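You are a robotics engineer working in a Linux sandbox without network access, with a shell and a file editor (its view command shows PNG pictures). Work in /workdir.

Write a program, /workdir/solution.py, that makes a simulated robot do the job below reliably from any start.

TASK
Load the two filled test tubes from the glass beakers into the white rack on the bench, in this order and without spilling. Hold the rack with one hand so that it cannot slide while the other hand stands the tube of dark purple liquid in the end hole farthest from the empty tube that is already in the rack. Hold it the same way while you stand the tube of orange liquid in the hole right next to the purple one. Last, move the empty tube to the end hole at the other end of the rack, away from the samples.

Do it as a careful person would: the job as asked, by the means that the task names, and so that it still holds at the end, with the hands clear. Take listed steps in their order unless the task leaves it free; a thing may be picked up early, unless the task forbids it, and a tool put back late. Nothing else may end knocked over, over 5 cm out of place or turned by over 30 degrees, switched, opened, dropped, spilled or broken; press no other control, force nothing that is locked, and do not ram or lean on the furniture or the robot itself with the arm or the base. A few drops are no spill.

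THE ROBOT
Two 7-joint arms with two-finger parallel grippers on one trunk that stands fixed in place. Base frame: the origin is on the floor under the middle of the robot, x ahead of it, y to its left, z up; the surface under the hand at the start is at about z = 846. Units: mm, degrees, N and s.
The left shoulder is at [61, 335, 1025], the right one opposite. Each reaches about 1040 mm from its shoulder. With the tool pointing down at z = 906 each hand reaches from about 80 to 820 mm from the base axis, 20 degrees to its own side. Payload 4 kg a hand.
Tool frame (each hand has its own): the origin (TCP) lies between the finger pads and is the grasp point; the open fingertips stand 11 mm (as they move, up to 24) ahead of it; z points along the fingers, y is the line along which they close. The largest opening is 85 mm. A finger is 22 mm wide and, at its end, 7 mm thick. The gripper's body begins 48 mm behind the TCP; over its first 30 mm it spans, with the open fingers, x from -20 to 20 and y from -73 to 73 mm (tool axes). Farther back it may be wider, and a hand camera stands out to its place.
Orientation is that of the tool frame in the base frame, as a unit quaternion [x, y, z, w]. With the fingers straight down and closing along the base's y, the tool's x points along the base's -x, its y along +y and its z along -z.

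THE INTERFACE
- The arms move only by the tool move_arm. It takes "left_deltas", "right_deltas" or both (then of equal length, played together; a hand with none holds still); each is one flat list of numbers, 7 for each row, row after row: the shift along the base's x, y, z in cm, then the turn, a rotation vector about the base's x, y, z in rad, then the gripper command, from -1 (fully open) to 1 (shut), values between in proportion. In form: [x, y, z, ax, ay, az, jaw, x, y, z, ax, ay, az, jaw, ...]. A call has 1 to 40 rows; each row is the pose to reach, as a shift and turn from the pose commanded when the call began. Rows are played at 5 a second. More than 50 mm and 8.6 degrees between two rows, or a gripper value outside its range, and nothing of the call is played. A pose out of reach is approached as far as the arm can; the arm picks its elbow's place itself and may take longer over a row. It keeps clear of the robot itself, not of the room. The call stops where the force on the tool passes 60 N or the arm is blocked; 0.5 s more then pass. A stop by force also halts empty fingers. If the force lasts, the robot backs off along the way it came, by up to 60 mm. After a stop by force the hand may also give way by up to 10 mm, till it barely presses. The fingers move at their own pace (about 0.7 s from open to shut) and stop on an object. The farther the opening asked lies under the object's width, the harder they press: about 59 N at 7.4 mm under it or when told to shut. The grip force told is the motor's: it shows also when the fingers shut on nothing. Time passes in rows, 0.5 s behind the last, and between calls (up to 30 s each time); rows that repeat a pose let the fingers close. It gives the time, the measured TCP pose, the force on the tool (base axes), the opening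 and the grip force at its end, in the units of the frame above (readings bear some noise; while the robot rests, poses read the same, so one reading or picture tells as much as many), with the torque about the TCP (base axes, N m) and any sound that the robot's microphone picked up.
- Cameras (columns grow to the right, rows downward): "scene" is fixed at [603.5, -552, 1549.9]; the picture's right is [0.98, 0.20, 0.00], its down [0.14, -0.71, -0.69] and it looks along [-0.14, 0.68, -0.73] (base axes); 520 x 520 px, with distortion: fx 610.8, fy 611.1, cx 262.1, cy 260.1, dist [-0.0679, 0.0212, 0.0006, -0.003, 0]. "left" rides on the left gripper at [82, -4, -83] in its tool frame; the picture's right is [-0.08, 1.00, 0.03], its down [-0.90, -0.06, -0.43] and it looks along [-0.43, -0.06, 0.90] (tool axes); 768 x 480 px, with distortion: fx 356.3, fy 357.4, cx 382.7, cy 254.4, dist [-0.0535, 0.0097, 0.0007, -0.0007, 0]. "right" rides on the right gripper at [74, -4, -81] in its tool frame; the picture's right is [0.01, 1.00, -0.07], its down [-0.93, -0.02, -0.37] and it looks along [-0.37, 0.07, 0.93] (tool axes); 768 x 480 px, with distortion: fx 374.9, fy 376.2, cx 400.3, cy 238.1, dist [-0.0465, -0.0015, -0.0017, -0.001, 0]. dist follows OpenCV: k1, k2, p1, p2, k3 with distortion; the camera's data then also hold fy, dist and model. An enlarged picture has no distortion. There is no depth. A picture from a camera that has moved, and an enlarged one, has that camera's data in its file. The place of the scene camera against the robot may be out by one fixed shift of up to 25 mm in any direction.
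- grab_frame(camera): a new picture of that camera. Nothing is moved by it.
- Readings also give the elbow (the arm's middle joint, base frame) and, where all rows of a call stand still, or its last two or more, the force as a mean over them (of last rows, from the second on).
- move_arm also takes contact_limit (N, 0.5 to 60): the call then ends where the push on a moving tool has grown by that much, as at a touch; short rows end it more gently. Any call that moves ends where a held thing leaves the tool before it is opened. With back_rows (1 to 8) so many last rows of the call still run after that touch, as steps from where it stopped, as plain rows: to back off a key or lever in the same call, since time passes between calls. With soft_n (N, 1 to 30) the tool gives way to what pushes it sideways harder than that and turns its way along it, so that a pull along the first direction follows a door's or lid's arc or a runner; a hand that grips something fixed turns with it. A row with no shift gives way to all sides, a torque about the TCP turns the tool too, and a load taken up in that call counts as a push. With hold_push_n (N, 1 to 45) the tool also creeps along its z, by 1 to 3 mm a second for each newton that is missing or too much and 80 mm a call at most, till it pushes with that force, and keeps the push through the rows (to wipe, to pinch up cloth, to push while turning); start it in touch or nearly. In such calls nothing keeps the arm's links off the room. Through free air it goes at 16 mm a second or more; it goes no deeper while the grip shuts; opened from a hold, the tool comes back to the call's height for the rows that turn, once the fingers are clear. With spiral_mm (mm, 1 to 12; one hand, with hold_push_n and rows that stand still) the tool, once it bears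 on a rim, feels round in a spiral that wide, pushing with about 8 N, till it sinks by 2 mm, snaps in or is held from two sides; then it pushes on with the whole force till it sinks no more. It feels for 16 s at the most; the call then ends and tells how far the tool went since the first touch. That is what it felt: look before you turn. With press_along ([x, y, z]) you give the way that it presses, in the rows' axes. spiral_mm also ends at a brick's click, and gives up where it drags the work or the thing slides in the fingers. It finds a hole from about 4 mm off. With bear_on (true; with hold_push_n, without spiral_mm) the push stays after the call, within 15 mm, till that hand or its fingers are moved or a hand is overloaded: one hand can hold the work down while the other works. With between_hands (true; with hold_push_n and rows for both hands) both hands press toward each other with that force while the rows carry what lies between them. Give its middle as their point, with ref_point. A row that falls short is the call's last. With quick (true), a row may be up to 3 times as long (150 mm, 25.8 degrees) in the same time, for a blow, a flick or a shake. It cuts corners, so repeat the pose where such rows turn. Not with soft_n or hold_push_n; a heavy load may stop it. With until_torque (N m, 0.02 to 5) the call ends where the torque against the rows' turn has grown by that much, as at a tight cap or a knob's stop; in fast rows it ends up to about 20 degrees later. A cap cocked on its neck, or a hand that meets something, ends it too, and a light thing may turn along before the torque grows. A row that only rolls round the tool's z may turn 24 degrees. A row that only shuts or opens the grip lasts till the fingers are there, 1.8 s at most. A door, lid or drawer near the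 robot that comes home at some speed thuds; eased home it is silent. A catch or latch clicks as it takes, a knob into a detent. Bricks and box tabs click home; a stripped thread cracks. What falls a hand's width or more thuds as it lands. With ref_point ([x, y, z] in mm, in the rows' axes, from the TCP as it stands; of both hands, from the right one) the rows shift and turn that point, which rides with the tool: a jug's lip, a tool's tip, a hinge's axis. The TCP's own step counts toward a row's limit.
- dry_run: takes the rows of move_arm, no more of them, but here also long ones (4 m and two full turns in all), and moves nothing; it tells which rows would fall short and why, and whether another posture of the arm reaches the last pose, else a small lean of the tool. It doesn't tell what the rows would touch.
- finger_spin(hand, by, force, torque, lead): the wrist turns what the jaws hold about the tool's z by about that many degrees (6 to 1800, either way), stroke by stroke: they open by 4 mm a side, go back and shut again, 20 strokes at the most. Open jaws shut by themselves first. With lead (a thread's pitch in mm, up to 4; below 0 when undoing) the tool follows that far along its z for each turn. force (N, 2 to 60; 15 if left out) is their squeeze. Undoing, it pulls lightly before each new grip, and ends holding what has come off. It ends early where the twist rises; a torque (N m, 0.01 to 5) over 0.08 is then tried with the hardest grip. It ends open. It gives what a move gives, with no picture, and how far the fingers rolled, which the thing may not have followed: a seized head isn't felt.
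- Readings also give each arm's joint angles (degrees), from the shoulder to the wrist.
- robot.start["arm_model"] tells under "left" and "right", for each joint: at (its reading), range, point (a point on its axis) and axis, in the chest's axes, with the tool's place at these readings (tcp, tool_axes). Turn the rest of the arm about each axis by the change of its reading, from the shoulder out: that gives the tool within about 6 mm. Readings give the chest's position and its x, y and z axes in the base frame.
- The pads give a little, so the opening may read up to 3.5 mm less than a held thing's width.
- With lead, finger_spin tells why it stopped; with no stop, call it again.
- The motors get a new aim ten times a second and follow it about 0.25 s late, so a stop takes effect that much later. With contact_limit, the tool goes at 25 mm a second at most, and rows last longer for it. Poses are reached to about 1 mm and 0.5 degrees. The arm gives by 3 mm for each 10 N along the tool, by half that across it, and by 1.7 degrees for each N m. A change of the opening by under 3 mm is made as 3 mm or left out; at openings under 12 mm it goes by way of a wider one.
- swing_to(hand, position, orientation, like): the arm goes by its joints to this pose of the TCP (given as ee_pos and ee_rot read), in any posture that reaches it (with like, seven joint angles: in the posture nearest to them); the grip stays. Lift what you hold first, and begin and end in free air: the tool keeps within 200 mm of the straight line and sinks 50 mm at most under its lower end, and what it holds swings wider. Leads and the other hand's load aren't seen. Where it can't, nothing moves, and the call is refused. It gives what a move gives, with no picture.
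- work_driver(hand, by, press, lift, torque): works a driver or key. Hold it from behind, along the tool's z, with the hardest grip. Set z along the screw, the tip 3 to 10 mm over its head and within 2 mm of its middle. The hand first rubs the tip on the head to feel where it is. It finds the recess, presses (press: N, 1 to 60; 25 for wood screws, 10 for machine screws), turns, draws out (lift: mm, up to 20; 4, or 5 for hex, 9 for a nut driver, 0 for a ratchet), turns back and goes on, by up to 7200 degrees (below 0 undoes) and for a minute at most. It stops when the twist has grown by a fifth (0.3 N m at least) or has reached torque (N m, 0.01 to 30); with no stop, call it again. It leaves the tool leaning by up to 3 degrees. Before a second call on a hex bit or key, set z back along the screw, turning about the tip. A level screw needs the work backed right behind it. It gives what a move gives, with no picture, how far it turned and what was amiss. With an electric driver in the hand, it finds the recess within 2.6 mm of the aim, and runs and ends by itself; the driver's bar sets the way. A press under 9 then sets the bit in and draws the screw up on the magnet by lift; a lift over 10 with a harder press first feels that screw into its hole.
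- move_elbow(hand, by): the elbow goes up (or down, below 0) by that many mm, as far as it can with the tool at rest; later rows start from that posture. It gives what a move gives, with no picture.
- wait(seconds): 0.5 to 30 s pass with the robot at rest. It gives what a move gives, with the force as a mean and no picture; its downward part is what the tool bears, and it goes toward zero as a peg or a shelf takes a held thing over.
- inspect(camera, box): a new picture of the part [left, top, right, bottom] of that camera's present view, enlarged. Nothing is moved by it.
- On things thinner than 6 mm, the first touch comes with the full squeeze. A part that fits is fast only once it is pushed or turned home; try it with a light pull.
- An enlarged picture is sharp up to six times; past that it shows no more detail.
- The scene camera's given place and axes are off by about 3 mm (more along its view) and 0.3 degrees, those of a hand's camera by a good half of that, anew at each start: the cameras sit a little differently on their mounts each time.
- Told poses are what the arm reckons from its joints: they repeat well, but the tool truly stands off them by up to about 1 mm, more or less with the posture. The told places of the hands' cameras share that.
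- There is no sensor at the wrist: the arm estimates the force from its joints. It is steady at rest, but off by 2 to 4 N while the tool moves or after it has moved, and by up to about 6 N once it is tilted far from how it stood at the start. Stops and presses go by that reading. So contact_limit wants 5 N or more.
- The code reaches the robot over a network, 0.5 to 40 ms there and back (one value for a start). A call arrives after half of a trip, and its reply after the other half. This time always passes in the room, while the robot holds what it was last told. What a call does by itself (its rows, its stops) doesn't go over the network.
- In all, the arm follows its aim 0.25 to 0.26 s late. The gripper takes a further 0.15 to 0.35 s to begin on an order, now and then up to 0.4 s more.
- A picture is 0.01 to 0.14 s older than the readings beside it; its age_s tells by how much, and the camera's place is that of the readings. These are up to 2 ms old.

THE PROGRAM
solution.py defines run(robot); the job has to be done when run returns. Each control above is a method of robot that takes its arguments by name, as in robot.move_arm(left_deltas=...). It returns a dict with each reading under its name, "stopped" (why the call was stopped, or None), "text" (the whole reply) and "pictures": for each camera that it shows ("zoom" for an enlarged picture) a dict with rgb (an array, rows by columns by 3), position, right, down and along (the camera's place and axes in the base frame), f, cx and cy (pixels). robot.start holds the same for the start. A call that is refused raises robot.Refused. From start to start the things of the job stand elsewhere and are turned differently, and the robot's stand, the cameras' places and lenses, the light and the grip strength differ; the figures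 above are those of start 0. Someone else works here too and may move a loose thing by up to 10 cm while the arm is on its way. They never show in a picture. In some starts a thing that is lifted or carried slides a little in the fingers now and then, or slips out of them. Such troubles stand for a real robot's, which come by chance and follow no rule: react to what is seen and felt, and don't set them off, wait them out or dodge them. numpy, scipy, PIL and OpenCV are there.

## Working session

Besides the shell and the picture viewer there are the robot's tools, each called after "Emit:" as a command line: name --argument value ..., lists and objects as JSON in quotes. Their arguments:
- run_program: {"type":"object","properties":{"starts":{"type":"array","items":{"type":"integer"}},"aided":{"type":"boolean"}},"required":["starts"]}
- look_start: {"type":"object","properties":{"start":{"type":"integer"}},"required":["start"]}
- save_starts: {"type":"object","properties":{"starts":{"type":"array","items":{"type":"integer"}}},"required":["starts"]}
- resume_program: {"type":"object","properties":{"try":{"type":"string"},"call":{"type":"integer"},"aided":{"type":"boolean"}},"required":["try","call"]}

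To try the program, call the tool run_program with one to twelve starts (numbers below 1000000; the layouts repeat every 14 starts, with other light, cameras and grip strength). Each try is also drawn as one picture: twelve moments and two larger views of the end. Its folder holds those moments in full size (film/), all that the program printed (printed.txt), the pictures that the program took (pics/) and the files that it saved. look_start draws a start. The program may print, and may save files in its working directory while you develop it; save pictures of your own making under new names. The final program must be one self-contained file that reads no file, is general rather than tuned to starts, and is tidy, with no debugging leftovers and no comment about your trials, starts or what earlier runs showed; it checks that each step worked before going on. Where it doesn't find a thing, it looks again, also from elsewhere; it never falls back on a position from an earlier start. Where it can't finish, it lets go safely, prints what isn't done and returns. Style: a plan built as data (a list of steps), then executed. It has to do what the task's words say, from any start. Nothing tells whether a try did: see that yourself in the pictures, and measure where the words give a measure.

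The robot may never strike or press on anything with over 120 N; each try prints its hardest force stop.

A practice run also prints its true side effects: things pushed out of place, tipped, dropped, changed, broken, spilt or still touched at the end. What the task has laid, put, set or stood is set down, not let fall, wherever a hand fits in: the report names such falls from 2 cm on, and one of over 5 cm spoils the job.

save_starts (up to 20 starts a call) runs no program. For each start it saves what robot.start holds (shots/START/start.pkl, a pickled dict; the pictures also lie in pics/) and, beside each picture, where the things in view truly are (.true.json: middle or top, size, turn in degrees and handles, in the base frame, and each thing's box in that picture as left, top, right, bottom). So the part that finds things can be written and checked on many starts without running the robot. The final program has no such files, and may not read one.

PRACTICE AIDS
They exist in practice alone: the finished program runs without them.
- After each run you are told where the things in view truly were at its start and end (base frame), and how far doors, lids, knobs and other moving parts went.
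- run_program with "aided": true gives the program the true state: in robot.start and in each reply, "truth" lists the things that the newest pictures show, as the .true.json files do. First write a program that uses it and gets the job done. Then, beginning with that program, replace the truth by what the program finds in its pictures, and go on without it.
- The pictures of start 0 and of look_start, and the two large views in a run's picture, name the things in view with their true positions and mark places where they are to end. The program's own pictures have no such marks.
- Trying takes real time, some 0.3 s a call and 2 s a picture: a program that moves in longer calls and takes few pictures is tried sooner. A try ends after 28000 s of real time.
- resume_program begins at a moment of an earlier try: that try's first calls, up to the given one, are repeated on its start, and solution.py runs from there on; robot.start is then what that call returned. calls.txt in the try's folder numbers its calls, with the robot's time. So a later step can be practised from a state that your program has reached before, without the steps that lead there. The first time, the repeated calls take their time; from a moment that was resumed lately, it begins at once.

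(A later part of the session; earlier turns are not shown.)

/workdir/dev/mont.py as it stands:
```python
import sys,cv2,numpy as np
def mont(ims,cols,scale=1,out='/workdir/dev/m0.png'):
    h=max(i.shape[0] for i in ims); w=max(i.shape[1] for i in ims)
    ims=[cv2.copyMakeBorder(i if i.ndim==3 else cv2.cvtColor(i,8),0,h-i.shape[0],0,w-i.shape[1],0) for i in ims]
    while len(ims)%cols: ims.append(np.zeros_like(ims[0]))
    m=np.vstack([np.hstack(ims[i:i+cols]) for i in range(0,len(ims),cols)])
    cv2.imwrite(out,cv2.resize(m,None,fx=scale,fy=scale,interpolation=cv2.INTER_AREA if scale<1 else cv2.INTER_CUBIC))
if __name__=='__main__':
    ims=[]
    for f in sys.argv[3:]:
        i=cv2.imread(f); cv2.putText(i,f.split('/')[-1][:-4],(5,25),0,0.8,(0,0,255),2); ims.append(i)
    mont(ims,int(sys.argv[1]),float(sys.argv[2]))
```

```bash
cd /workdir && cat src/40_plan.py src/50_robot.py
```

```text
# ---------------------------------------------------------------- choosing grasps and routes
# Choices are ranked by a cost; one that reaches BLOCKED would collide or is out of reach.

BLOCKED = 50.0
GRIP_DEPTH = 21.0
TUBE_GAP, RELEASE_GAP, RACK_SLACK = 44.0, 32.0, 18.0
HOVER, APPROACH = 18.0, 68.0


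def squeeze(room, wanted, least):
    """The cost of having less room than wanted."""
    return np.clip(1 - room / wanted, 0, 2) ** 2 + BLOCKED * (room < least)


@dataclass(frozen=True)
class Obstacles:
    """Balls for the job's own things (known closely), for other things, and for the robot."""

    things: np.ndarray
    clutter: np.ndarray
    robot: np.ndarray

    def robot_cost(self, poses, gap, arms):
        return squeeze(np.minimum(hand_room(poses, gap, self.robot), ball_room(arms, self.robot) - 10), 45, 10)

    def room_cost(self, poses, gap, arms):
        clutter = np.minimum(hand_room(poses, gap, self.clutter), ball_room(arms, self.clutter))
        things = np.minimum(hand_room(poses, gap, self.things), ball_room(arms, self.things) - 15)
        return 2 * squeeze(clutter, 40, 2) + 2 * squeeze(things, 6, 0)

    def load_cost(self, tubes):
        balls = tubes.balls(10)
        return (3 * squeeze(ball_room(balls, self.clutter), 40, 2) + squeeze(ball_room(balls, self.robot), 35, 3)
                + 2 * squeeze(ball_room(balls, self.things), 25, 1))


@dataclass(frozen=True)
class Grip:
    """How a hand takes a tube: its tilt, and how far ahead of the pads' middle the tube lies."""

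    tilt: float
    lead: float

    def pose(self, tube, yaw):
        """The tool's pose that has this grip on a tube."""
        lean = Rotation.align_vectors([tube.axis], [UP])[0].as_matrix()
        frame = lean @ frames([0, 0, 0, yaw, self.tilt, 0])
        pads = tube.mouth - GRIP_DEPTH * tube.axis - self.lead * lean @ heading(yaw)
        return to_pose(pads - frame[:, 2] * (fingertip(20) - PAD_LENGTH / 2), frame, yaw)


GRIPS = [Grip(tilt, lead) for tilt in (12, 20, 28, 36, 46) for lead in (0, 4, -4)]


class Stances:
    """Poses that an arm could go straight to from nearby entry poses, with the cost of each."""

    def __init__(self, arm, poses, back_off, gap, obstacles):
        self.poses, self.gap = np.array(poses), gap
        self.ends = np.stack([shifted(self.poses, back_off), self.poses])
        joints, margins = arm.follow(self.ends.transpose(1, 0, 2))
        self.arms = arm.balls(joints[:, -1])
        self.cost = 1.5 * squeeze(margins.min(axis=1), 25, 3)
        self.cost = self.cost_with(obstacles.room_cost)

    def cost_with(self, extra):
        cost, able = self.cost.copy(), self.cost < BLOCKED
        if able.any():
            cost[able] += np.maximum(*(extra(poses[able], self.gap, self.arms[able]) for poses in self.ends))
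        return cost


def outward_yaw(arm, point, yaw):
    """The same yaw, counted within half a turn of the way from the shoulder to a point."""
    outward = bearing(point - arm.shoulder)
    return outward + wrap(yaw - outward)


class Transfer:
    """The ways for one arm to take a tube from where it is to where it should stand."""

    def __init__(self, arm, tube, lift, goal, rack, obstacles):
        self.goal, self.lift = goal, lift
        self.rise = (RACK_HEIGHT - RACK_FLOOR) * rack.scale + HOVER
        self.pick_yaws = np.arange(-90, 91, 15)
        self.place_yaws = outward_yaw(arm, goal.mouth, rack.yaw + np.arange(0, 360, 15))
        self.picks = Stances(arm, [grip.pose(tube, yaw) for grip in GRIPS for yaw in self.pick_yaws],
                             lift * UP, TUBE_GAP, obstacles)
        self.places = Stances(arm, [grip.pose(goal, yaw) for grip in GRIPS for yaw in self.place_yaws],
                              self.rise * UP, RELEASE_GAP, obstacles)
        for stances in (self.picks, self.places):
            room = hand_room(stances.poses, 2 * TUBE_RADIUS * rack.scale - 4, obstacles.things)
            stances.cost += 2 * squeeze(room, 5, -1.5)

    def ranked(self, obstacles, count):
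        """The best ways: (cost, grip, pose at the pick, pose with the tube in its place)."""
        picks = self.picks.cost_with(obstacles.robot_cost).reshape(len(GRIPS), -1, 1)
        places = self.places.cost_with(obstacles.robot_cost).reshape(len(GRIPS), 1, -1)
        liking = np.array([0.02 * abs(grip.lead) + 0.0003 * (grip.tilt - 24) ** 2 for grip in GRIPS])
        turn = 0.1 * ((self.pick_yaws[:, None] - self.place_yaws) / 90) ** 2
        cost = picks + places + turn + liking[:, None, None]
        best = zip(*np.unravel_index(np.argsort(cost, axis=None)[:count], cost.shape))
        return [(cost[g, a, b], GRIPS[g], self.picks.poses[g * len(self.pick_yaws) + a],
                 self.places.poses[g * len(self.place_yaws) + b]) for g, a, b in best]


@dataclass(frozen=True)
class Hold:
    """A grip on the rack, in the rack's own axes: the pads' middle, the hand's yaw and tilt, the width gripped."""

    pads: tuple
    yaw: float
    tilt: float
    width: float

    def pose(self, arm, rack):
        pose = np.r_[rack.place(self.pads), outward_yaw(arm, rack.top, rack.yaw + self.yaw), self.tilt, 0]
        return shifted(pose, frames(pose)[:, 2] * (PAD_LENGTH / 2 - fingertip(self.width)))

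    def back_off(self, pose):
        return APPROACH * UP if self.width == RACK_WIDTH else -55 * frames(pose)[:, 2]

    def opening(self, rack):
        return self.width * rack.scale + RACK_SLACK

    @property
    def dislike(self):
        if self.width == WALL:
            return 1.0 + 0.6 * (self.pads[0] < 0)
        return 0.5 * (self.tilt < 0) + 0.0003 * (abs(self.tilt) - 30) ** 2


# An end can be clamped across its width, or its wall pinched from a side: by the edge where a sample will stand.
HOLDS = [Hold((end * (RACK_LENGTH / 2 - 5), 0, -11), 180 * (end * tilt > 0), tilt, RACK_WIDTH)
         for end in (1, -1) for tilt in (10, 20, 30, 40, 50, 60, 68, -15, -25, -35, -45, -55)]
HOLDS += [Hold((end * (RACK_LENGTH - WALL) / 2, side * (RACK_WIDTH / 2 + out), -down), -90 * side, tilt, WALL)
          for end, out, down in ((1, 3, 21), (-1, 12, 17)) for side in (1, -1) for tilt in (54, 64, 74)]


def detours(start, goal, bench):
    """Routes from one pose to another, as corner poses: straight, higher up and to either side."""
    way, routes = bearing(goal - start), []
    last_leg = min(70.0, 0.3 * apart(start, goal) + 5)
    for level, raise_start, raise_goal, side, entry in product(
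            bench + np.array([0, 250, 310, 370, 440]), (0, 1), (0, 1), (0, 80, -80, 170, -170), (0, 75, -75)):
        first, second = start + 0.4 * (goal - start), start + 0.85 * (goal - start)
        first[:3] += side * heading(way + 90)
        second[:2] = goal[:2] - last_leg * heading(way + entry)[:2]
        route = np.array([start, start, first, second, goal, goal])
        route[1:5, 2] = np.maximum(route[1:5, 2], level * np.array([raise_start, 1, 1, raise_goal]))
        routes.append(route)
    return np.unique(routes, axis=0)


def resample(route, count=None, step=None):
    """Evenly spaced poses along a route's corners, without its first pose; a degree counts as 4 mm."""
    legs = np.maximum(np.linalg.norm(np.diff(route[:, :3], axis=0), axis=1),
                      4 * np.linalg.norm(np.diff(route[:, 3:], axis=0), axis=1))
    along = np.r_[0, np.cumsum(legs + 1e-6)]
    count = count or int(np.ceil(along[-1] / step))
    return np.array([np.interp(np.linspace(0, along[-1], count + 1)[1:], along, values) for values in route.T]).T


def best_route(arm, start, goal, gap, load, obstacles, bench):
    """The cheapest clear route as corner poses, or None. Things may be moved, so high routes are preferred."""
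    routes = detours(start, goal, bench)
    paths = np.array([resample(route, count=56) for route in routes])
    track, margins = arm.follow(paths)
    lowest = paths[..., 2] - 25 if load is None else load.from_tool(paths).tip[..., 2]
    low_travel = (apart(paths[:, 1:], paths[:, :-1]) * (lowest[:, 1:] < bench + 190)).sum(axis=1)
    length = np.linalg.norm(np.diff(routes[..., :3], axis=1), axis=2).sum(axis=1)
    costs = length / 600 + low_travel / 200 + squeeze(margins[:, 2:].min(axis=1), 20, 1)
    best, least = None, BLOCKED
    for i in np.argsort(costs):
        if costs[i] >= least:
            break
        arms = arm.balls(track[i])
        tight = obstacles.room_cost(paths[i], gap, arms) + obstacles.robot_cost(paths[i], gap, arms)
        if load is not None:
            tight += obstacles.load_cost(load.from_tool(paths[i]))
        cost = costs[i] + tight.mean() * length[i] / 100 + tight.max() / 2
        if cost < least and tight[1:].max() < BLOCKED:
            best, least = routes[i], cost
    return best


# ---------------------------------------------------------------- driving the robot

PLINTH = [np.array(list(product((-60, 185), (y, y + 60), (800, 900))), float) for y in range(-480, 480, 60)]


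class Rig:
    """The robot's controls in terms of poses, openings and masked pictures."""

    def __init__(self, robot):
        self.robot = robot
        self.readings = robot.start
        self.arms = {hand: Arm(robot.start, hand) for hand in HANDS}
        self.aim = {hand: np.zeros(6) for hand in HANDS}
        self.aim = {hand: self.pose(hand) for hand in HANDS}
        self.opening = dict.fromkeys(HANDS, FULL_GAP)
        self.mounts = {hand: np.zeros(6) for hand in HANDS}

    def pose(self, hand):
        frame = Rotation.from_quat(self.readings[f"{hand}_ee_rot"]).as_matrix()
        return to_pose(self.readings[f"{hand}_ee_pos"], frame, self.aim[hand][3])

    def gap(self, hand):
        return self.readings[f"{hand}_finger_gap"]

    def joints(self, hand):
        return np.array(self.readings[f"{hand}_joint angles"], float)

    def balls(self, hand):
        """An arm and its hand as they stand now, with the trunk."""
        return np.concatenate([hand_balls(self.pose(hand), self.gap(hand)),
                               self.arms[hand].balls(self.joints(hand))[0], TRUNK])

    def play(self, paths, **options):
        """Play equally long lists of poses, one for each moving hand; tells why it stopped, or None."""
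        for first in range(0, len(next(iter(paths.values()))), 40):
            parts = {hand: np.array(path[first:first + 40]) for hand, path in paths.items()}
            for hand, poses in parts.items():
                turns = Rotation.from_matrix(frames(poses) @ frames(self.aim[hand]).T).as_rotvec()
                jaws = np.full(len(poses), 1 - 2 * self.opening[hand] / FULL_GAP)
                rows = np.c_[(poses[:, :3] - self.aim[hand][:3]) / 10, turns, jaws]
                options[f"{hand}_deltas"] = rows.ravel().tolist()
            self.readings = self.robot.move_arm(**options)
            for hand, poses in parts.items():
                self.aim[hand] = poses[-1]
                lag = self.pose(hand) - poses[-1]
                arrived = not self.readings["stopped"] and np.abs(lag).max() < 3
                self.aim[hand] = poses[-1] + lag * (0.5 if arrived else 1.0)
            if self.readings["stopped"]:
                return self.readings["stopped"]
        return None

    def move(self, hand, goal, step=28.0, **options):
        return self.play({hand: resample(np.array([self.aim[hand], goal]), step=step)}, **options)

    def follow(self, hand, route, step):
        """Go along a route in stages, bringing the elbow back up between them."""
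        path = np.concatenate([resample(route[i:i + 2], step=step) for i in range(len(route) - 1)])
        for stage in np.array_split(path, 1 + len(path) // 11):
            stopped = self.play({hand: stage})
            if stopped:
                return stopped
            self.raise_elbow(hand)
        return None

    def raise_elbow(self, hand):
        for _ in range(2):
            if self.arms[hand].elbow_lean(self.joints(hand)) > 45:
                self.readings = self.robot.move_elbow(hand=hand, by=300)
                self.aim[hand] = self.pose(hand)

    def move_together(self, goals):
        routes = {hand: np.array([self.aim[hand], goal]) for hand, goal in goals.items()}
        count = max(len(resample(route, step=32.0)) for route in routes.values())
        return self.play({hand: resample(route, count=count) for hand, route in routes.items()})

    def settle(self, hand, pose):
        """Go to a nearby pose and work off what is left of the error."""
        for _ in range(4):
            self.move(hand, pose, step=8.0)
            if np.abs((self.pose(hand) - pose) * [1, 1, 0.5, 3, 3, 3]).max() < 0.7:
                break

    def swing(self, hand, pose):
        """Go to a pose by the joints, ending with the elbow up and the wrist mid-range."""
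        self.readings = self.robot.swing_to(
            hand=hand, position=pose[:3].tolist(), like=READY_JOINTS,
            orientation=Rotation.from_matrix(frames(pose)).as_quat().tolist())
        self.aim[hand] = pose
        self.aim[hand] = self.pose(hand)

    def set_jaws(self, hand, opening):
        self.opening[hand] = opening
        self.play({hand: [self.aim[hand]] * 3})
        return self.gap(hand)

    def look(self, camera):
        view = View(self.robot.grab_frame(camera=camera)["pictures"][camera], camera)
        if camera in HANDS:
            view.remount(self.mounts[camera])
        return self.masked(view)

    def masked(self, view):
        view.hide(PLINTH)
        for hand in HANDS:
            view.hide(hand_solids(self.pose(hand), self.gap(hand), 1.0 if hand == view.camera else 5.0))
        return view
```

```bash
cd /workdir && cat src/60_job.py; cat dev/build.sh dev/hooks.py
```

```text
# ---------------------------------------------------------------- what is where

GOAL_HOLES = {"purple": 0, "orange": 1, "empty": HOLES - 1}
SAMPLES = ("purple", "orange")


class Scene:
    """What is known of the things on the bench. A tube that is in a hand is not among them."""

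    def __init__(self):
        self.rack = None
        self.tubes = {}
        self.holes = {}
        self.beakers = []
        self.clutter = np.zeros((0, 4))

    def seat(self, hole):
        """A tube as it stands in a hole."""
        return Tube(np.r_[self.rack.hole(hole)[:2], self.rack.mouth_height], UP, self.rack.scale)

    def hole_of(self, tube):
        hole = min(range(HOLES), key=lambda index: apart(self.rack.hole(index), tube.mouth))
        return hole if apart(self.rack.hole(hole), tube.mouth) < PITCH / 2 else None

    def beaker_of(self, tube):
        return next((beaker for beaker in self.beakers if apart(beaker.rim, tube.tip) < beaker.radius), None)

    def in_place(self, name):
        return self.holes.get(name) == GOAL_HOLES[name]

    def move_rack(self, rack):
        """Take over a new place of the rack, counting its holes the same way as before."""
        turn = wrap(2 * (rack.yaw - self.rack.yaw)) / 2 if self.rack else 0
        self.rack = replace(rack, yaw=(self.rack or rack).yaw + turn)
        self.tubes.update({name: self.seat(hole) for name, hole in self.holes.items()})

    def read(self, views):
        """Find the tubes, tell them apart, and map everything else."""
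        first = not self.tubes
        self.beakers = find_beakers(views, self.rack)
        named, unnamed = {}, []
        for tube in (Tube(mouth, UP, self.rack.scale) for mouth in find_mouths(views, self.rack)):
            known = [name for name, hole in self.holes.items() if hole == self.hole_of(tube)]
            name = liquid_name(liquid_tint(views, tube)) if self.beaker_of(tube) else next(iter(known), None)
            note('tube',tube.mouth,name,liquid_tint(views, tube))
            if name:
                named.setdefault(name, tube)
            elif not first or self.hole_of(tube) is not None:
                unnamed.append(tube)
        missing = [name for name in GOAL_HOLES if name not in named]
        if len(missing) == len(unnamed) == 1:
            named[missing[0]] = unnamed[0]
        elif missing:
            raise Setback(f"the {' and the '.join(missing)} tube could not be found")
        if first and self.rack.local(named["empty"].mouth)[0] < 0:
            self.rack = replace(self.rack, yaw=self.rack.yaw + 180)
        self.tubes = named
        self.holes = {name: self.hole_of(tube) for name, tube in named.items() if self.hole_of(tube) is not None}
        self.beakers = list(filter(None, map(self.beaker_of, named.values())))
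        self.clutter = find_clutter(views, self.rack, self.beakers)

    def obstacles(self, robot, without=None, besides=()):
        things = {name: tube.balls() for name, tube in self.tubes.items()} | {"rack": self.rack.balls()}
        things.pop(without, None)
        beakers = [beaker.balls() for beaker in self.beakers]
        return Obstacles(np.concatenate([*things.values(), *beakers, *besides]), self.clutter, robot)

    def transfer(self, arm, name):
        """The ways for an arm to bring a tube to its hole, with the tubes that come before it in theirs."""
        tube, hole = self.tubes[name], GOAL_HOLES[name]
        edge = self.beaker_of(tube).rim[2] if self.beaker_of(tube) else self.rack.z
        earlier = [self.seat(other).balls() for other in GOAL_HOLES.values() if other < hole]
        return Transfer(arm, tube, edge + HOVER + 6 - tube.tip[2], self.seat(hole), self.rack,
                        self.obstacles(TRUNK, name, earlier))

    def holds(self, arms):
        """The ways to hold the rack that leave the other hand room for the samples, best first: (hand, pose)."""
        names = [name for name in SAMPLES if not self.in_place(name)]
        lanes = [string_of_balls(top + 25 * UP, top + 180 * UP, 14, 12)
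                 for top in (self.rack.hole(GOAL_HOLES[name]) for name in names)]
        obstacles, options = self.obstacles(TRUNK, "rack", lanes), []
        for hand in HANDS:
            transfers = [self.transfer(arms[OTHER[hand]], name) for name in names]
            for hold in HOLDS:
                pose = hold.pose(arms[hand], self.rack)
                stance = Stances(arms[hand], [pose], hold.back_off(pose), hold.opening(self.rack), obstacles)
                cost = stance.cost_with(obstacles.robot_cost)[0] + hold.dislike
                if cost < BLOCKED:
                    robot = np.concatenate([hand_balls(pose, hold.width), stance.arms[0], TRUNK])
                    cost += sum(way.ranked(replace(obstacles, robot=robot), 1)[0][0] for way in transfers)
                options.append((cost, hand, hold))
        options.sort(key=lambda option: option[0])
        note('holds',*options[:3])
        return [(hand, hold) for cost, hand, hold in options if cost < BLOCKED]


# ---------------------------------------------------------------- the steps

SAFE_HEIGHT = 1230.0
SURVEY_RISE = 355.0
# Where the hands look from, in pairs: x, y, yaw and tilt of the left and of the right hand.
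STATIONS = [((400, 230, -10, 28), (370, -190, 12, 28)),
            ((340, 90, -35, 36), (420, -340, -5, 38)),
            ((530, 60, 10, 30), (520, -340, 30, 28)),
            ((600, 220, -50, 28), (610, -190, 50, 28)),
            ((680, 110, -20, 46), (650, -190, 10, 46)),
            ((660, 310, 0, 46), (680, -30, 5, 46)),
            ((540, 350, -5, 28), (580, -50, 5, 32)),
            ((460, 340, 20, 34), (440, -70, 45, 42))]


def station_poses(station, z):
    return {hand: np.array([x, y, z, yaw, tilt, 0.0]) for hand, (x, y, yaw, tilt) in zip(HANDS, station)}


def rest_pose(hand, z):
    return np.array([430, 330 * SIDE[hand], z, 0, 12, 0.0])


class Job:
    """The steps that the plan is made of. Each checks its work and raises Setback if that failed."""

    def __init__(self, robot):
        self.rig = Rig(robot)
        self.scene = Scene()
        self.holder = self.hold = None
        self.loads = dict.fromkeys(HANDS)

    def route(self, hand, start, goal, gap, load=None, without=None):
        rig, scene = self.rig, self.scene
        return best_route(rig.arms[hand], start, goal, gap, load,
                          scene.obstacles(rig.balls(OTHER[hand]), without), scene.rack.bench)

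    def travel(self, hand, goal):
        """Take a hand, with what it holds, to a pose by a clear route."""
        rig, load = self.rig, self.loads[hand]
        route = self.route(hand, rig.aim[hand], goal, max(rig.opening[hand], 2 * TUBE_RADIUS), load)
        note('route',hand,None if route is None else route.round())
        if route is None:
            raise Setback(f"there is no clear route for the {hand} hand")
        stopped = rig.follow(hand, route, step=20.0 if load else 28.0)
        if stopped or np.abs(rig.pose(hand) - goal).max() > 6:
            raise Setback(f"the {hand} hand did not arrive")

    def rest(self, hand):
        pose = rest_pose(hand, self.scene.rack.bench + SURVEY_RISE)
        if np.abs(self.rig.pose(hand) - pose).max() > 6:
            self.travel(hand, pose)

    def get_ready(self):
        rig = self.rig
        rig.move_together({hand: at_height(rig.aim[hand], SAFE_HEIGHT) for hand in HANDS})
        for hand in HANDS:
            rig.swing(hand, rest_pose(hand, SAFE_HEIGHT))
            rig.opening[hand] = FULL_GAP

    def find_rack(self):
        """Look from high up until two pictures agree on the rack, which also tells the bench's height."""
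        sightings = []
        for station in STATIONS:
            self.rig.move_together(station_poses(station, SAFE_HEIGHT))
            for view in map(self.rig.look, HANDS):
                seen = search_rack(view, view.origin[2] - np.geomspace(310, 660, 20), 1.0)
                for earlier in sightings if seen else ():
                    rack = cross_sightings((view, seen), earlier)
                    if rack:
                        return self.scene.move_rack(rack)
                sightings += [(view, seen)] if seen else []
        raise Setback("the rack could not be found")

    def survey(self):
        rig, scene, views = self.rig, self.scene, []
        height = scene.rack.bench + SURVEY_RISE
        for station in STATIONS:
            rig.move_together(station_poses(station, height))
            views += [rig.look(hand) for hand in HANDS]
        rig.move_together({hand: rest_pose(hand, height) for hand in HANDS})
        for hand in HANDS:
            rig.swing(hand, rest_pose(hand, height))
        scene.rack, mounts = adjust_rack(views, scene.rack)
        for view in views:
            view.remount(mounts[view.camera])
        rig.mounts = {hand: rig.mounts[hand] + mounts[hand] for hand in HANDS}
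        note('survey',scene.rack,mounts)
        scene.read(views)
        note(scene.beakers); dump(self)

    def resight_rack(self, view):
        """Whether a picture shows the rack about where it should be; follows it if it has shifted."""
        rack = self.scene.rack
        seen = sight_rack(view, rack)
        note('seen',seen)
        if seen and max(apart(seen.hole(end), rack.hole(end)) for end in (0, HOLES - 1)) > 2:
            self.scene.move_rack(seen)
        return bool(seen)

    def rack_is_held(self):
        return bool(self.holder) and abs(self.rig.gap(self.holder) + 1 - self.hold.width * self.scene.rack.scale) < 3

    def hold_rack(self, name):
        if self.rack_is_held():
            return
        rig, scene = self.rig, self.scene
        for hand, hold in scene.holds(rig.arms):
            grasp = hold.pose(rig.arms[hand], scene.rack)
            entry = shifted(grasp, hold.back_off(grasp))
            if self.route(hand, rig.aim[hand], entry, hold.opening(scene.rack)) is not None:
                break
        else:
            raise Setback("there is no room to hold the rack")
        rig.opening[hand] = hold.opening(scene.rack)
        self.travel(hand, entry)
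        if not self.resight_rack(rig.look(hand)):
            raise Setback("the rack is not where it was")
        grasp = hold.pose(rig.arms[hand], scene.rack)
        grasp[3] = entry[3] + wrap(grasp[3] - entry[3])
        rig.move(hand, shifted(grasp, 0.7 * hold.back_off(grasp)), step=10.0)
        if rig.move(hand, grasp, step=5.0, contact_limit=12):
            raise Setback("the hand met something on its way to the rack")
        rig.settle(hand, grasp)
        self.holder, self.hold = hand, hold
        rig.set_jaws(hand, max(hold.width * scene.rack.scale - 7, 0))
        if not self.rack_is_held():
            raise Setback("the rack is not in the grip")
        rig.look(hand)

    def let_go_of_rack(self):
        rig, hand = self.rig, self.holder
        if hand:
            self.rest(OTHER[hand])
            rig.set_jaws(hand, self.hold.opening(self.scene.rack))
            rig.move(hand, shifted(rig.aim[hand], self.hold.back_off(rig.aim[hand])), step=12.0)
            self.holder = None
            self.rest(hand)

    def choose_way(self, name):
        """The best hand, grip and poses for moving a tube, among those with clear routes."""
        rig, scene, ways = self.rig, self.scene, []
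        for hand in HANDS:
            if hand != self.holder:
                transfer = scene.transfer(rig.arms[hand], name)
                ways += [(*way, hand, transfer) for way in transfer.ranked(scene.obstacles(rig.balls(OTHER[hand])), 8)]
        for cost, grip, pick, place, hand, transfer in sorted(ways, key=lambda way: way[0]):
            note('way',name,cost,grip,pick,place,hand)
            legs = [(rig.aim[hand], shifted(pick, APPROACH * UP), TUBE_GAP),
                    (shifted(pick, transfer.lift * UP), shifted(place, transfer.rise * UP), 2 * TUBE_RADIUS,
                     scene.tubes[name].in_tool(pick), name)]
            if cost < BLOCKED and all(self.route(hand, *leg) is not None for leg in legs):
                return hand, grip, pick, place, transfer
        raise Setback(f"there is no room to move the {name} tube")

    def check_grip(self, hand):
        if abs(self.rig.gap(hand) - 2 * TUBE_RADIUS * self.scene.rack.scale) > 4:
            self.loads[hand] = None
            raise Setback("the tube is not in the grip")

    def stand_tube(self, name):
        rig, scene = self.rig, self.scene
        hand, grip, pick, place, transfer = self.choose_way(name)
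        tube = scene.tubes[name]
        rig.opening[hand] = TUBE_GAP
        self.travel(hand, shifted(pick, APPROACH * UP))
        mouth = sight_mouth(rig.look(hand), tube.mouth, tube.scale, 12)
        note('mouth',mouth,tube.mouth)
        if mouth is None:
            raise Setback(f"the {name} tube is not where it was")
        tube = replace(tube, mouth=mouth)
        pick = grip.pose(tube, pick[3])
        rig.move(hand, shifted(pick, 50 * UP), step=10.0)
        if rig.move(hand, pick, step=5.0, contact_limit=8):
            raise Setback("the hand met something on its way to the tube")
        rig.settle(hand, pick)
        if sight_mouth(rig.look(hand), tube.mouth, tube.scale, 5) is None:
            raise Setback(f"the {name} tube is not between the fingers")
        rig.set_jaws(hand, 0.0)
        self.check_grip(hand)
        rig.look(hand)
        held = tube.in_tool(rig.pose(hand))
        self.loads[hand] = held = Tube(held.mouth * [1, 0, 1], unit(held.axis * [1, 0, 1]), held.scale)
        note('held',held)
        del scene.tubes[name]
        scene.holes.pop(name, None)
        stopped = rig.move(hand, shifted(pick, transfer.lift * UP), step=12.0)
        rig.look(hand)
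        self.check_grip(hand)
        self.travel(hand, shifted(place, transfer.rise * UP))
        self.resight_rack(rig.look(hand))
        hole = scene.rack.hole(GOAL_HOLES[name])
        hover = shifted(place, hole + HOVER * UP - held.from_tool(place).tip)
        rig.settle(hand, hover)
        rig.move(hand, shifted(hover, -(transfer.rise + 6) * UP), step=4.0, contact_limit=8)
        short = held.from_tool(rig.pose(hand)).mouth[2] - scene.rack.mouth_height
        note('short',short)
        if short > 18:
            raise Setback("the tube did not go in")
        rig.set_jaws(hand, RELEASE_GAP)
        self.loads[hand] = None
        scene.tubes[name] = scene.seat(GOAL_HOLES[name])
        rig.move(hand, shifted(rig.aim[hand], APPROACH * UP), step=12.0)
        mouth = sight_mouth(rig.look(hand), scene.tubes[name].mouth, tube.scale, 9)
        note('placed',mouth, scene.tubes[name].mouth)
        if mouth is None:
            raise Setback(f"the {name} tube is not seen in its hole")
        scene.holes[name] = GOAL_HOLES[name]

    def clear_hands(self):
        for hand in HANDS:
            self.rest(hand)


PLAN = [
    ("raise the hands", Job.get_ready, ()),
    ("find the rack", Job.find_rack, ()),
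    ("find the tubes", Job.survey, ()),
    ("hold the rack", Job.hold_rack, ("purple",)),
    ("stand the purple tube in the far end hole", Job.stand_tube, ("purple",)),
    ("keep holding the rack", Job.hold_rack, ("orange",)),
    ("stand the orange tube next to it", Job.stand_tube, ("orange",)),
    ("let go of the rack", Job.let_go_of_rack, ()),
    ("move the empty tube to the other end hole", Job.stand_tube, ("empty",)),
    ("take the hands away", Job.clear_hands, ()),
]


def run(robot):
    job = Job(robot)
    for title, step, arguments in PLAN:
        try:
            note('==',title)
            step(job, *arguments)
        except Setback as e:
            note('FAIL',e); print("not done:", title, e)
            for c in ('left','right','scene'): job.rig.look(c)
            return
cd /workdir; cat src/*.py > solution.py; [ "$1" = final ] || cat dev/hooks.py >> solution.py; python3 -c "import solution"
import pickle as _pk, time as _time, re as _re
np.set_printoptions(precision=2,suppress=True,linewidth=250)
_n=[0]
def note(*a):
    s=' '.join(str(x) for x in a).replace('np.float64','').replace('array','').replace('\n',' ')
    s=_re.sub(r'(\.\d\d\d)\d+',r'\1',_re.sub(r' +',' ',s))
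    open('log.txt','a').write(s+'\n')
def _truth(o):
    return [(t['name'][-4:],*[int(c) for c in t['centre']],t['tilt'])+((t['yaw'],) if 'rack' in t['name'] else ()) for t in o.get('truth',[]) if t['name'].startswith('test tube')]
class _Spy:
    def __init__(s,r): s._r=r; s.start=r.start; s.Refused=r.Refused; s.last=r.start; s.tr=[]
    def __getattr__(s,name):
        f=getattr(s._r,name)
        def g(**kw):
            _n[0]+=1
            try: o=f(**kw)
            except s.Refused as e: note('  #',_n[0],name,'REFUSED',e); raise
            if 'time' in o: s.last=o
            tr=_truth(o); ch=[t for t in tr if t not in s.tr]; s.tr=tr or s.tr
            hs=[h for h in HANDS if h+'_deltas' in kw or kw.get('hand')==h]
            note('  #',_n[0],name,kw.get('camera',''),o.get('time',''),*[(h[0],o[h+'_ee_pos'],o[h+'_finger_gap'],o[h+'_force'],[int(j) for j in o[h+'_joint angles']]) for h in hs if 'time' in o],o.get('stopped') or '',ch or '',
                 *[l for l in o['text'].split('\n') if not _re.match('(left|right)[_ ][efwjm]|time|chest|taken|stopped|[0-9.]+ times',l)])
            if name in('grab_frame','inspect'):
                with open('looks.pkl','ab') as fh: _pk.dump((_n[0],list(o['pictures'])[0],{k:v for k,v in s.last.items() if k not in('pictures','truth','text')},o.get('truth')),fh)
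            return o
        return g
_run=run
def run(robot):
    _pk.dump({k:v for k,v in robot.start.items() if k!='pictures'},open('start.pkl','wb'))
    t=_time.process_time(); _run(_Spy(robot)); note('cpu',_time.process_time()-t)
def dump(job):
    s=job.scene; r=s.rack
    _pk.dump(dict(rack=(r.x,r.y,r.z,r.yaw,r.scale),m=job.rig.mounts,B=[(b.rim,b.radius) for b in s.beakers],M=[t.mouth for t in s.tubes.values()],C=s.clutter),open('scene%d.pkl'%_n[0],'wb'))
```

```bash
cd /workdir && cat dev/fake.py dev/lib.py dev/ed.py dev/sum.py; grep -n "def around" -A22 solution.py
```

```text
import lib
from lib import *
class Fake:
    class Refused(Exception): pass
    def __init__(s,start):
        s.start=start; s.arms={h:Arm(start,h) for h in HANDS}; s.j={h:np.array(start[h+'_joint angles'],float) for h in HANDS}
        s.p={h:np.array(start[h+'_ee_pos'],float) for h in HANDS}; s.R={h:Rotation.from_quat(start[h+'_ee_rot']) for h in HANDS}
        s.gap=dict.fromkeys(HANDS,85.); s.marg=99; s.calls=0; s.el=0; s.block=0; s.room=99
    def ik(s,h,lock=False,n=4,null=0):
        a=s.arms[h]; j=s.j[h]
        for _ in range(n):
            P,A,T=a.forward(j[None]); P,A,T=P[0],A[0],T[0]
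            e=np.r_[s.p[h]-P[7],300*(s.R[h]*Rotation.from_matrix(T).inv()).as_rotvec()]; J=np.c_[np.cross(A,P[7]-P[:7]),300*A].T
            if lock: e=np.r_[e,-300*np.radians(j[2])]; J=np.r_[J,300*np.eye(7)[2:3]]
            j=j+np.clip(np.degrees(J.T@np.linalg.solve(J@J.T+50*np.eye(len(e)),e)),-20,20)
            if null:
                N=np.linalg.svd(J)[2][-1]; v=(np.cross(A[:3],P[3]-P[:3]).T@N[:3])
                if abs(v[2])>null: j=j+N*np.sign(v[2])*3
        s.j[h]=j; lim=np.array(s.start['arm_model'][h]['range']); s.marg=min(s.marg,(j-lim[:,0]).min(),(lim[:,1]-j).min())
    def out(s):
        s.calls+=1; o={'stopped':None}
        for h in HANDS: o.update({h+'_ee_pos':s.p[h].copy(),h+'_ee_rot':s.R[h].as_quat(),h+'_finger_gap':s.gap[h],h+'_joint angles':s.j[h].copy(),h+'_force':np.zeros(3),h+'_finger_force':40})
        return o
    def move_arm(s,**kw):
        for h in HANDS:
            if h+'_deltas' in kw:
                p,R=s.p[h].copy(),s.R[h]; last=np.zeros(7)
                for r in np.reshape(kw[h+'_deltas'],(-1,7)):
                    assert np.linalg.norm(r[:3]-last[:3])<5 and (Rotation.from_rotvec(r[3:6])*Rotation.from_rotvec(last[3:6]).inv()).magnitude()<0.15; last=r
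                    s.p[h]=p+10*r[:3]; s.R[h]=Rotation.from_rotvec(r[3:6])*R; s.ik(h,n=2); g=(1-r[6])/2*85
                    s.gap[h]=(18 if s.p[h][2]>s.z else 3) if g<15 else g+6.5 if abs(g+7-s.block)<0.01 else g
                    B=s.arms[h].balls(s.j[h]); s.room=min(s.room,ball_room(B,np.r_[TRUNK,s.arms[OTHER[h]].balls(s.j[OTHER[h]])[0]])[0])
        return s.out()
    def move_elbow(s,hand,by): s.ik(hand,n=40,null=8); s.ik(hand); s.el+=1; return s.out()
    def swing_to(s,hand,position,orientation,like):
        s.j[hand]=np.array(like,float); s.p[hand]=np.array(position); s.R[hand]=Rotation.from_quat(orientation); s.ik(hand,True,10); return s.out()
def mkjob(s,rng=None):
    D=pickle.load(open(f'/workdir/dev/sv{s}.pkl','rb')); R=Fake(D['start']); job=Job(R); sc=job.scene
    r=Rack(*D['rack']); sc.beakers=[Beaker(*b) for b in D['B']]; sc.clutter=D['C']
    tubes=[Tube(x,UP,r.scale) for x in D['M']]
    e=[t for t in tubes if r.covers(t.mouth,0)][0]; f=sorted([t for t in tubes if t is not e],key=lambda t:-t.mouth[1])
    sc.rack=r if r.local(e.mouth)[0]>0 else replace(r,yaw=r.yaw+180)
    while rng is not None:
        sc.rack=replace(r,x=rng.uniform(365,560),y=rng.uniform(-100,185),yaw=rng.uniform(-180,180))
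        if all(apart(sc.rack.balls(),t['centre']).min()-9>max(t['size'][:2])/2+22 for t in D['T'] if 'size' in t and 'rack' not in t['name'] and 'tube' not in t['name']): break
    sc.tubes=dict(purple=f[0],orange=f[1],empty=sc.seat(3)); sc.holes={'empty':3}; R.block=RACK_WIDTH*r.scale; R.z=r.z
    for h in HANDS: job.rig.swing(h,rest_pose(h,r.bench+SURVEY_RISE))
    R.marg=99
    return job,R
lib.sight_rack=lambda v,r,**k:r
lib.sight_mouth=lambda v,m,*a:m
Rig.look=lambda s,c:None
if __name__=='__main__':
    VERBOSE[0]=int(os.environ.get('V',0))
    for n in map(int,sys.argv[1:]):
        job,R=mkjob(n%14,np.random.default_rng(n) if n>=14 else None); t=time.time(); res='ok'; hold=None
        for title,step,a in PLAN[3:]:
            try: step(job,*a)
            except Setback as e: res='FAIL %s: %s'%(title,e); break
            if job.holder: hold=(job.holder,job.hold.pads[0],job.hold.yaw,job.hold.tilt)
        r=job.scene.rack; print(n,n%14,'rack %.0f %.0f %.0f'%(r.x,r.y,wrap(r.yaw)),hold,'marg %.0f room %.0f calls %d el %d cpu %.0f'%(R.marg,R.room,R.calls,R.el,time.time()-t),res,flush=True)
import glob,json,pickle,sys,time,os
sys.path.insert(0,'/workdir/dev')
from mont import mont
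for _f in sorted(glob.glob('/workdir/src/*.py')): exec(compile(open(_f).read(),_f,'exec'))
def loadpic(f):
    p=json.load(open(f[:-4]+'.json')); p['rgb']=cv2.imread(f)[:,:,::-1]; return p
def loadview(f): return View(loadpic(f),f.split('_')[-1][:-4])
np.set_printoptions(precision=2,suppress=True,linewidth=200)
def posefrom(l,h): return to_pose(l[h+'_ee_pos'],Rotation.from_quat(l[h+'_ee_rot']).as_matrix(),0)
def survey(s):
    T,out=pickle.load(open(f'/workdir/runs/005_start{s}/truth.pkl','rb')); V=[]
    for f,(t,l) in zip(sorted(glob.glob(f'/workdir/runs/005_start{s}/pics/*.png'))[3:],out):
        v=loadview(f)
        for h in HANDS: v.hide(hand_solids(posefrom(l,h),l[h+'_finger_gap'],1.5))
        V.append(v)
    allT={(t['name'],tuple(t.get('centre',[0]))):t for tt,l in out for t in tt}
    return V,T,list(allT.values())
def rgb8(v): return (np.exp(v.rgb)-25).clip(0,255).astype(np.uint8)[:,:,::-1].copy()
def looks(d):
    out=[]
    with open(d+'/looks.pkl','rb') as fh:
        while True:
            try: out.append(pickle.load(fh))
            except EOFError: break
    files=sorted(glob.glob(d+'/pics/*.png'))[3:]
    return [(f,*o) for f,o in zip(files,out)]
def maskedview(f,cam,l):
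    v=View(loadpic(f),cam); v.hide(PLINTH)
    for h in HANDS: v.hide(hand_solids(posefrom(l,h),l[h+'_finger_gap'],1.0 if h==cam else 5.0))
    return v
def alltruth(L):
    T={}
    for f,n,c,l,t in L:
        for x in t or []:
            if 'centre' in x: T[(x['name'],tuple(np.round(np.array(x['centre'])/20)))]=x
    return list(T.values())
VERBOSE=[0]
def note(*a):
    if VERBOSE[0]: print(*[str(x).replace('\n','').replace('np.float64','').replace('array','') for x in a])
def dump(job): pass
def sub(f,a,b):
    f='/workdir/'+f; s=open(f).read(); assert s.count(a)==1,(f,a,s.count(a)); open(f,'w').write(s.replace(a,b))
def span(f,a,z,b):
    f='/workdir/'+f; s=open(f).read(); i=s.index(a); j=s.index(z,i+1) if z else len(s); open(f,'w').write(s[:i]+b+s[j:])
import sys,re,glob,numpy as np
for d in sorted(sum((glob.glob('/workdir/runs/'+a+'*') for a in sys.argv[1:]),[])):
    L=open(d+'/log.txt').read().split('\n'); out=[]; gaps=None; odd=set()
    for l in L:
        if l.startswith('held'): gaps=[]
        m=re.search(r"\('[lr]', \[.*?\], ([\d.]+),",l)
        if m and gaps is not None and m.group(1) not in gaps[-1:]: gaps.append(m.group(1))
        if l.startswith('short'): out.append('/'.join(gaps or [])+' s%.1f'%float(l.split()[1])); gaps=None
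        if l.startswith(('FAIL','SETBACK','cpu','!')): out.append(l[:70])
        if l.startswith('seen None'): out.append('noseen')
        if l.startswith(' #'):
            t=re.sub(r"\[\(.*?\)\]|\('[lr]'.*?\)|^ # \d+ \w+ (left|right|scene)?|[\d.]+","",l).strip()
            if t and 'changed by as much as was asked' not in t: odd.add(t[:160])
    print(d.split('/')[-1],' | '.join(out),odd or '')
577:def around(point, reach):
578-    return point[:2] - reach, point[:2] + reach
579-
580-
581-def sight_mouth(view, expected, scale, reach):
582-    """The tube's mouth that one picture shows near where it is expected, or None."""
583-    radius = MOUTH_RADIUS * scale
584-    rings = find_rings([view], around(expected, reach + 14), [expected[2]],
585-                       radius * np.array([0.96, 1.0, 1.04]), 0.4, floor=0.35)
586-    return next((middle for _, middle, _ in rings if apart(middle, expected) < reach), None)
587-
588-
589-def find_mouths(views, rack):
590-    """Mouths of all tubes that stand upright."""
591-    rings = find_rings(views, WORK_AREA, rack.mouth_height + np.arange(-4, 3, 2),
592-                       [MOUTH_RADIUS * rack.scale], 1.0, floor=0.3)
593-    return [np.r_[middle[:2], rack.mouth_height] for _, middle, _ in rings]
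594-
595-
596-def find_beakers(views, rack):
597-    rings = find_rings(views, WORK_AREA, rack.bench + np.arange(76, 121, 4), np.arange(26, 45, 2), 2.5, 0.3)
598-    return [Beaker(middle, radius) for _, middle, radius in rings]
599-
```

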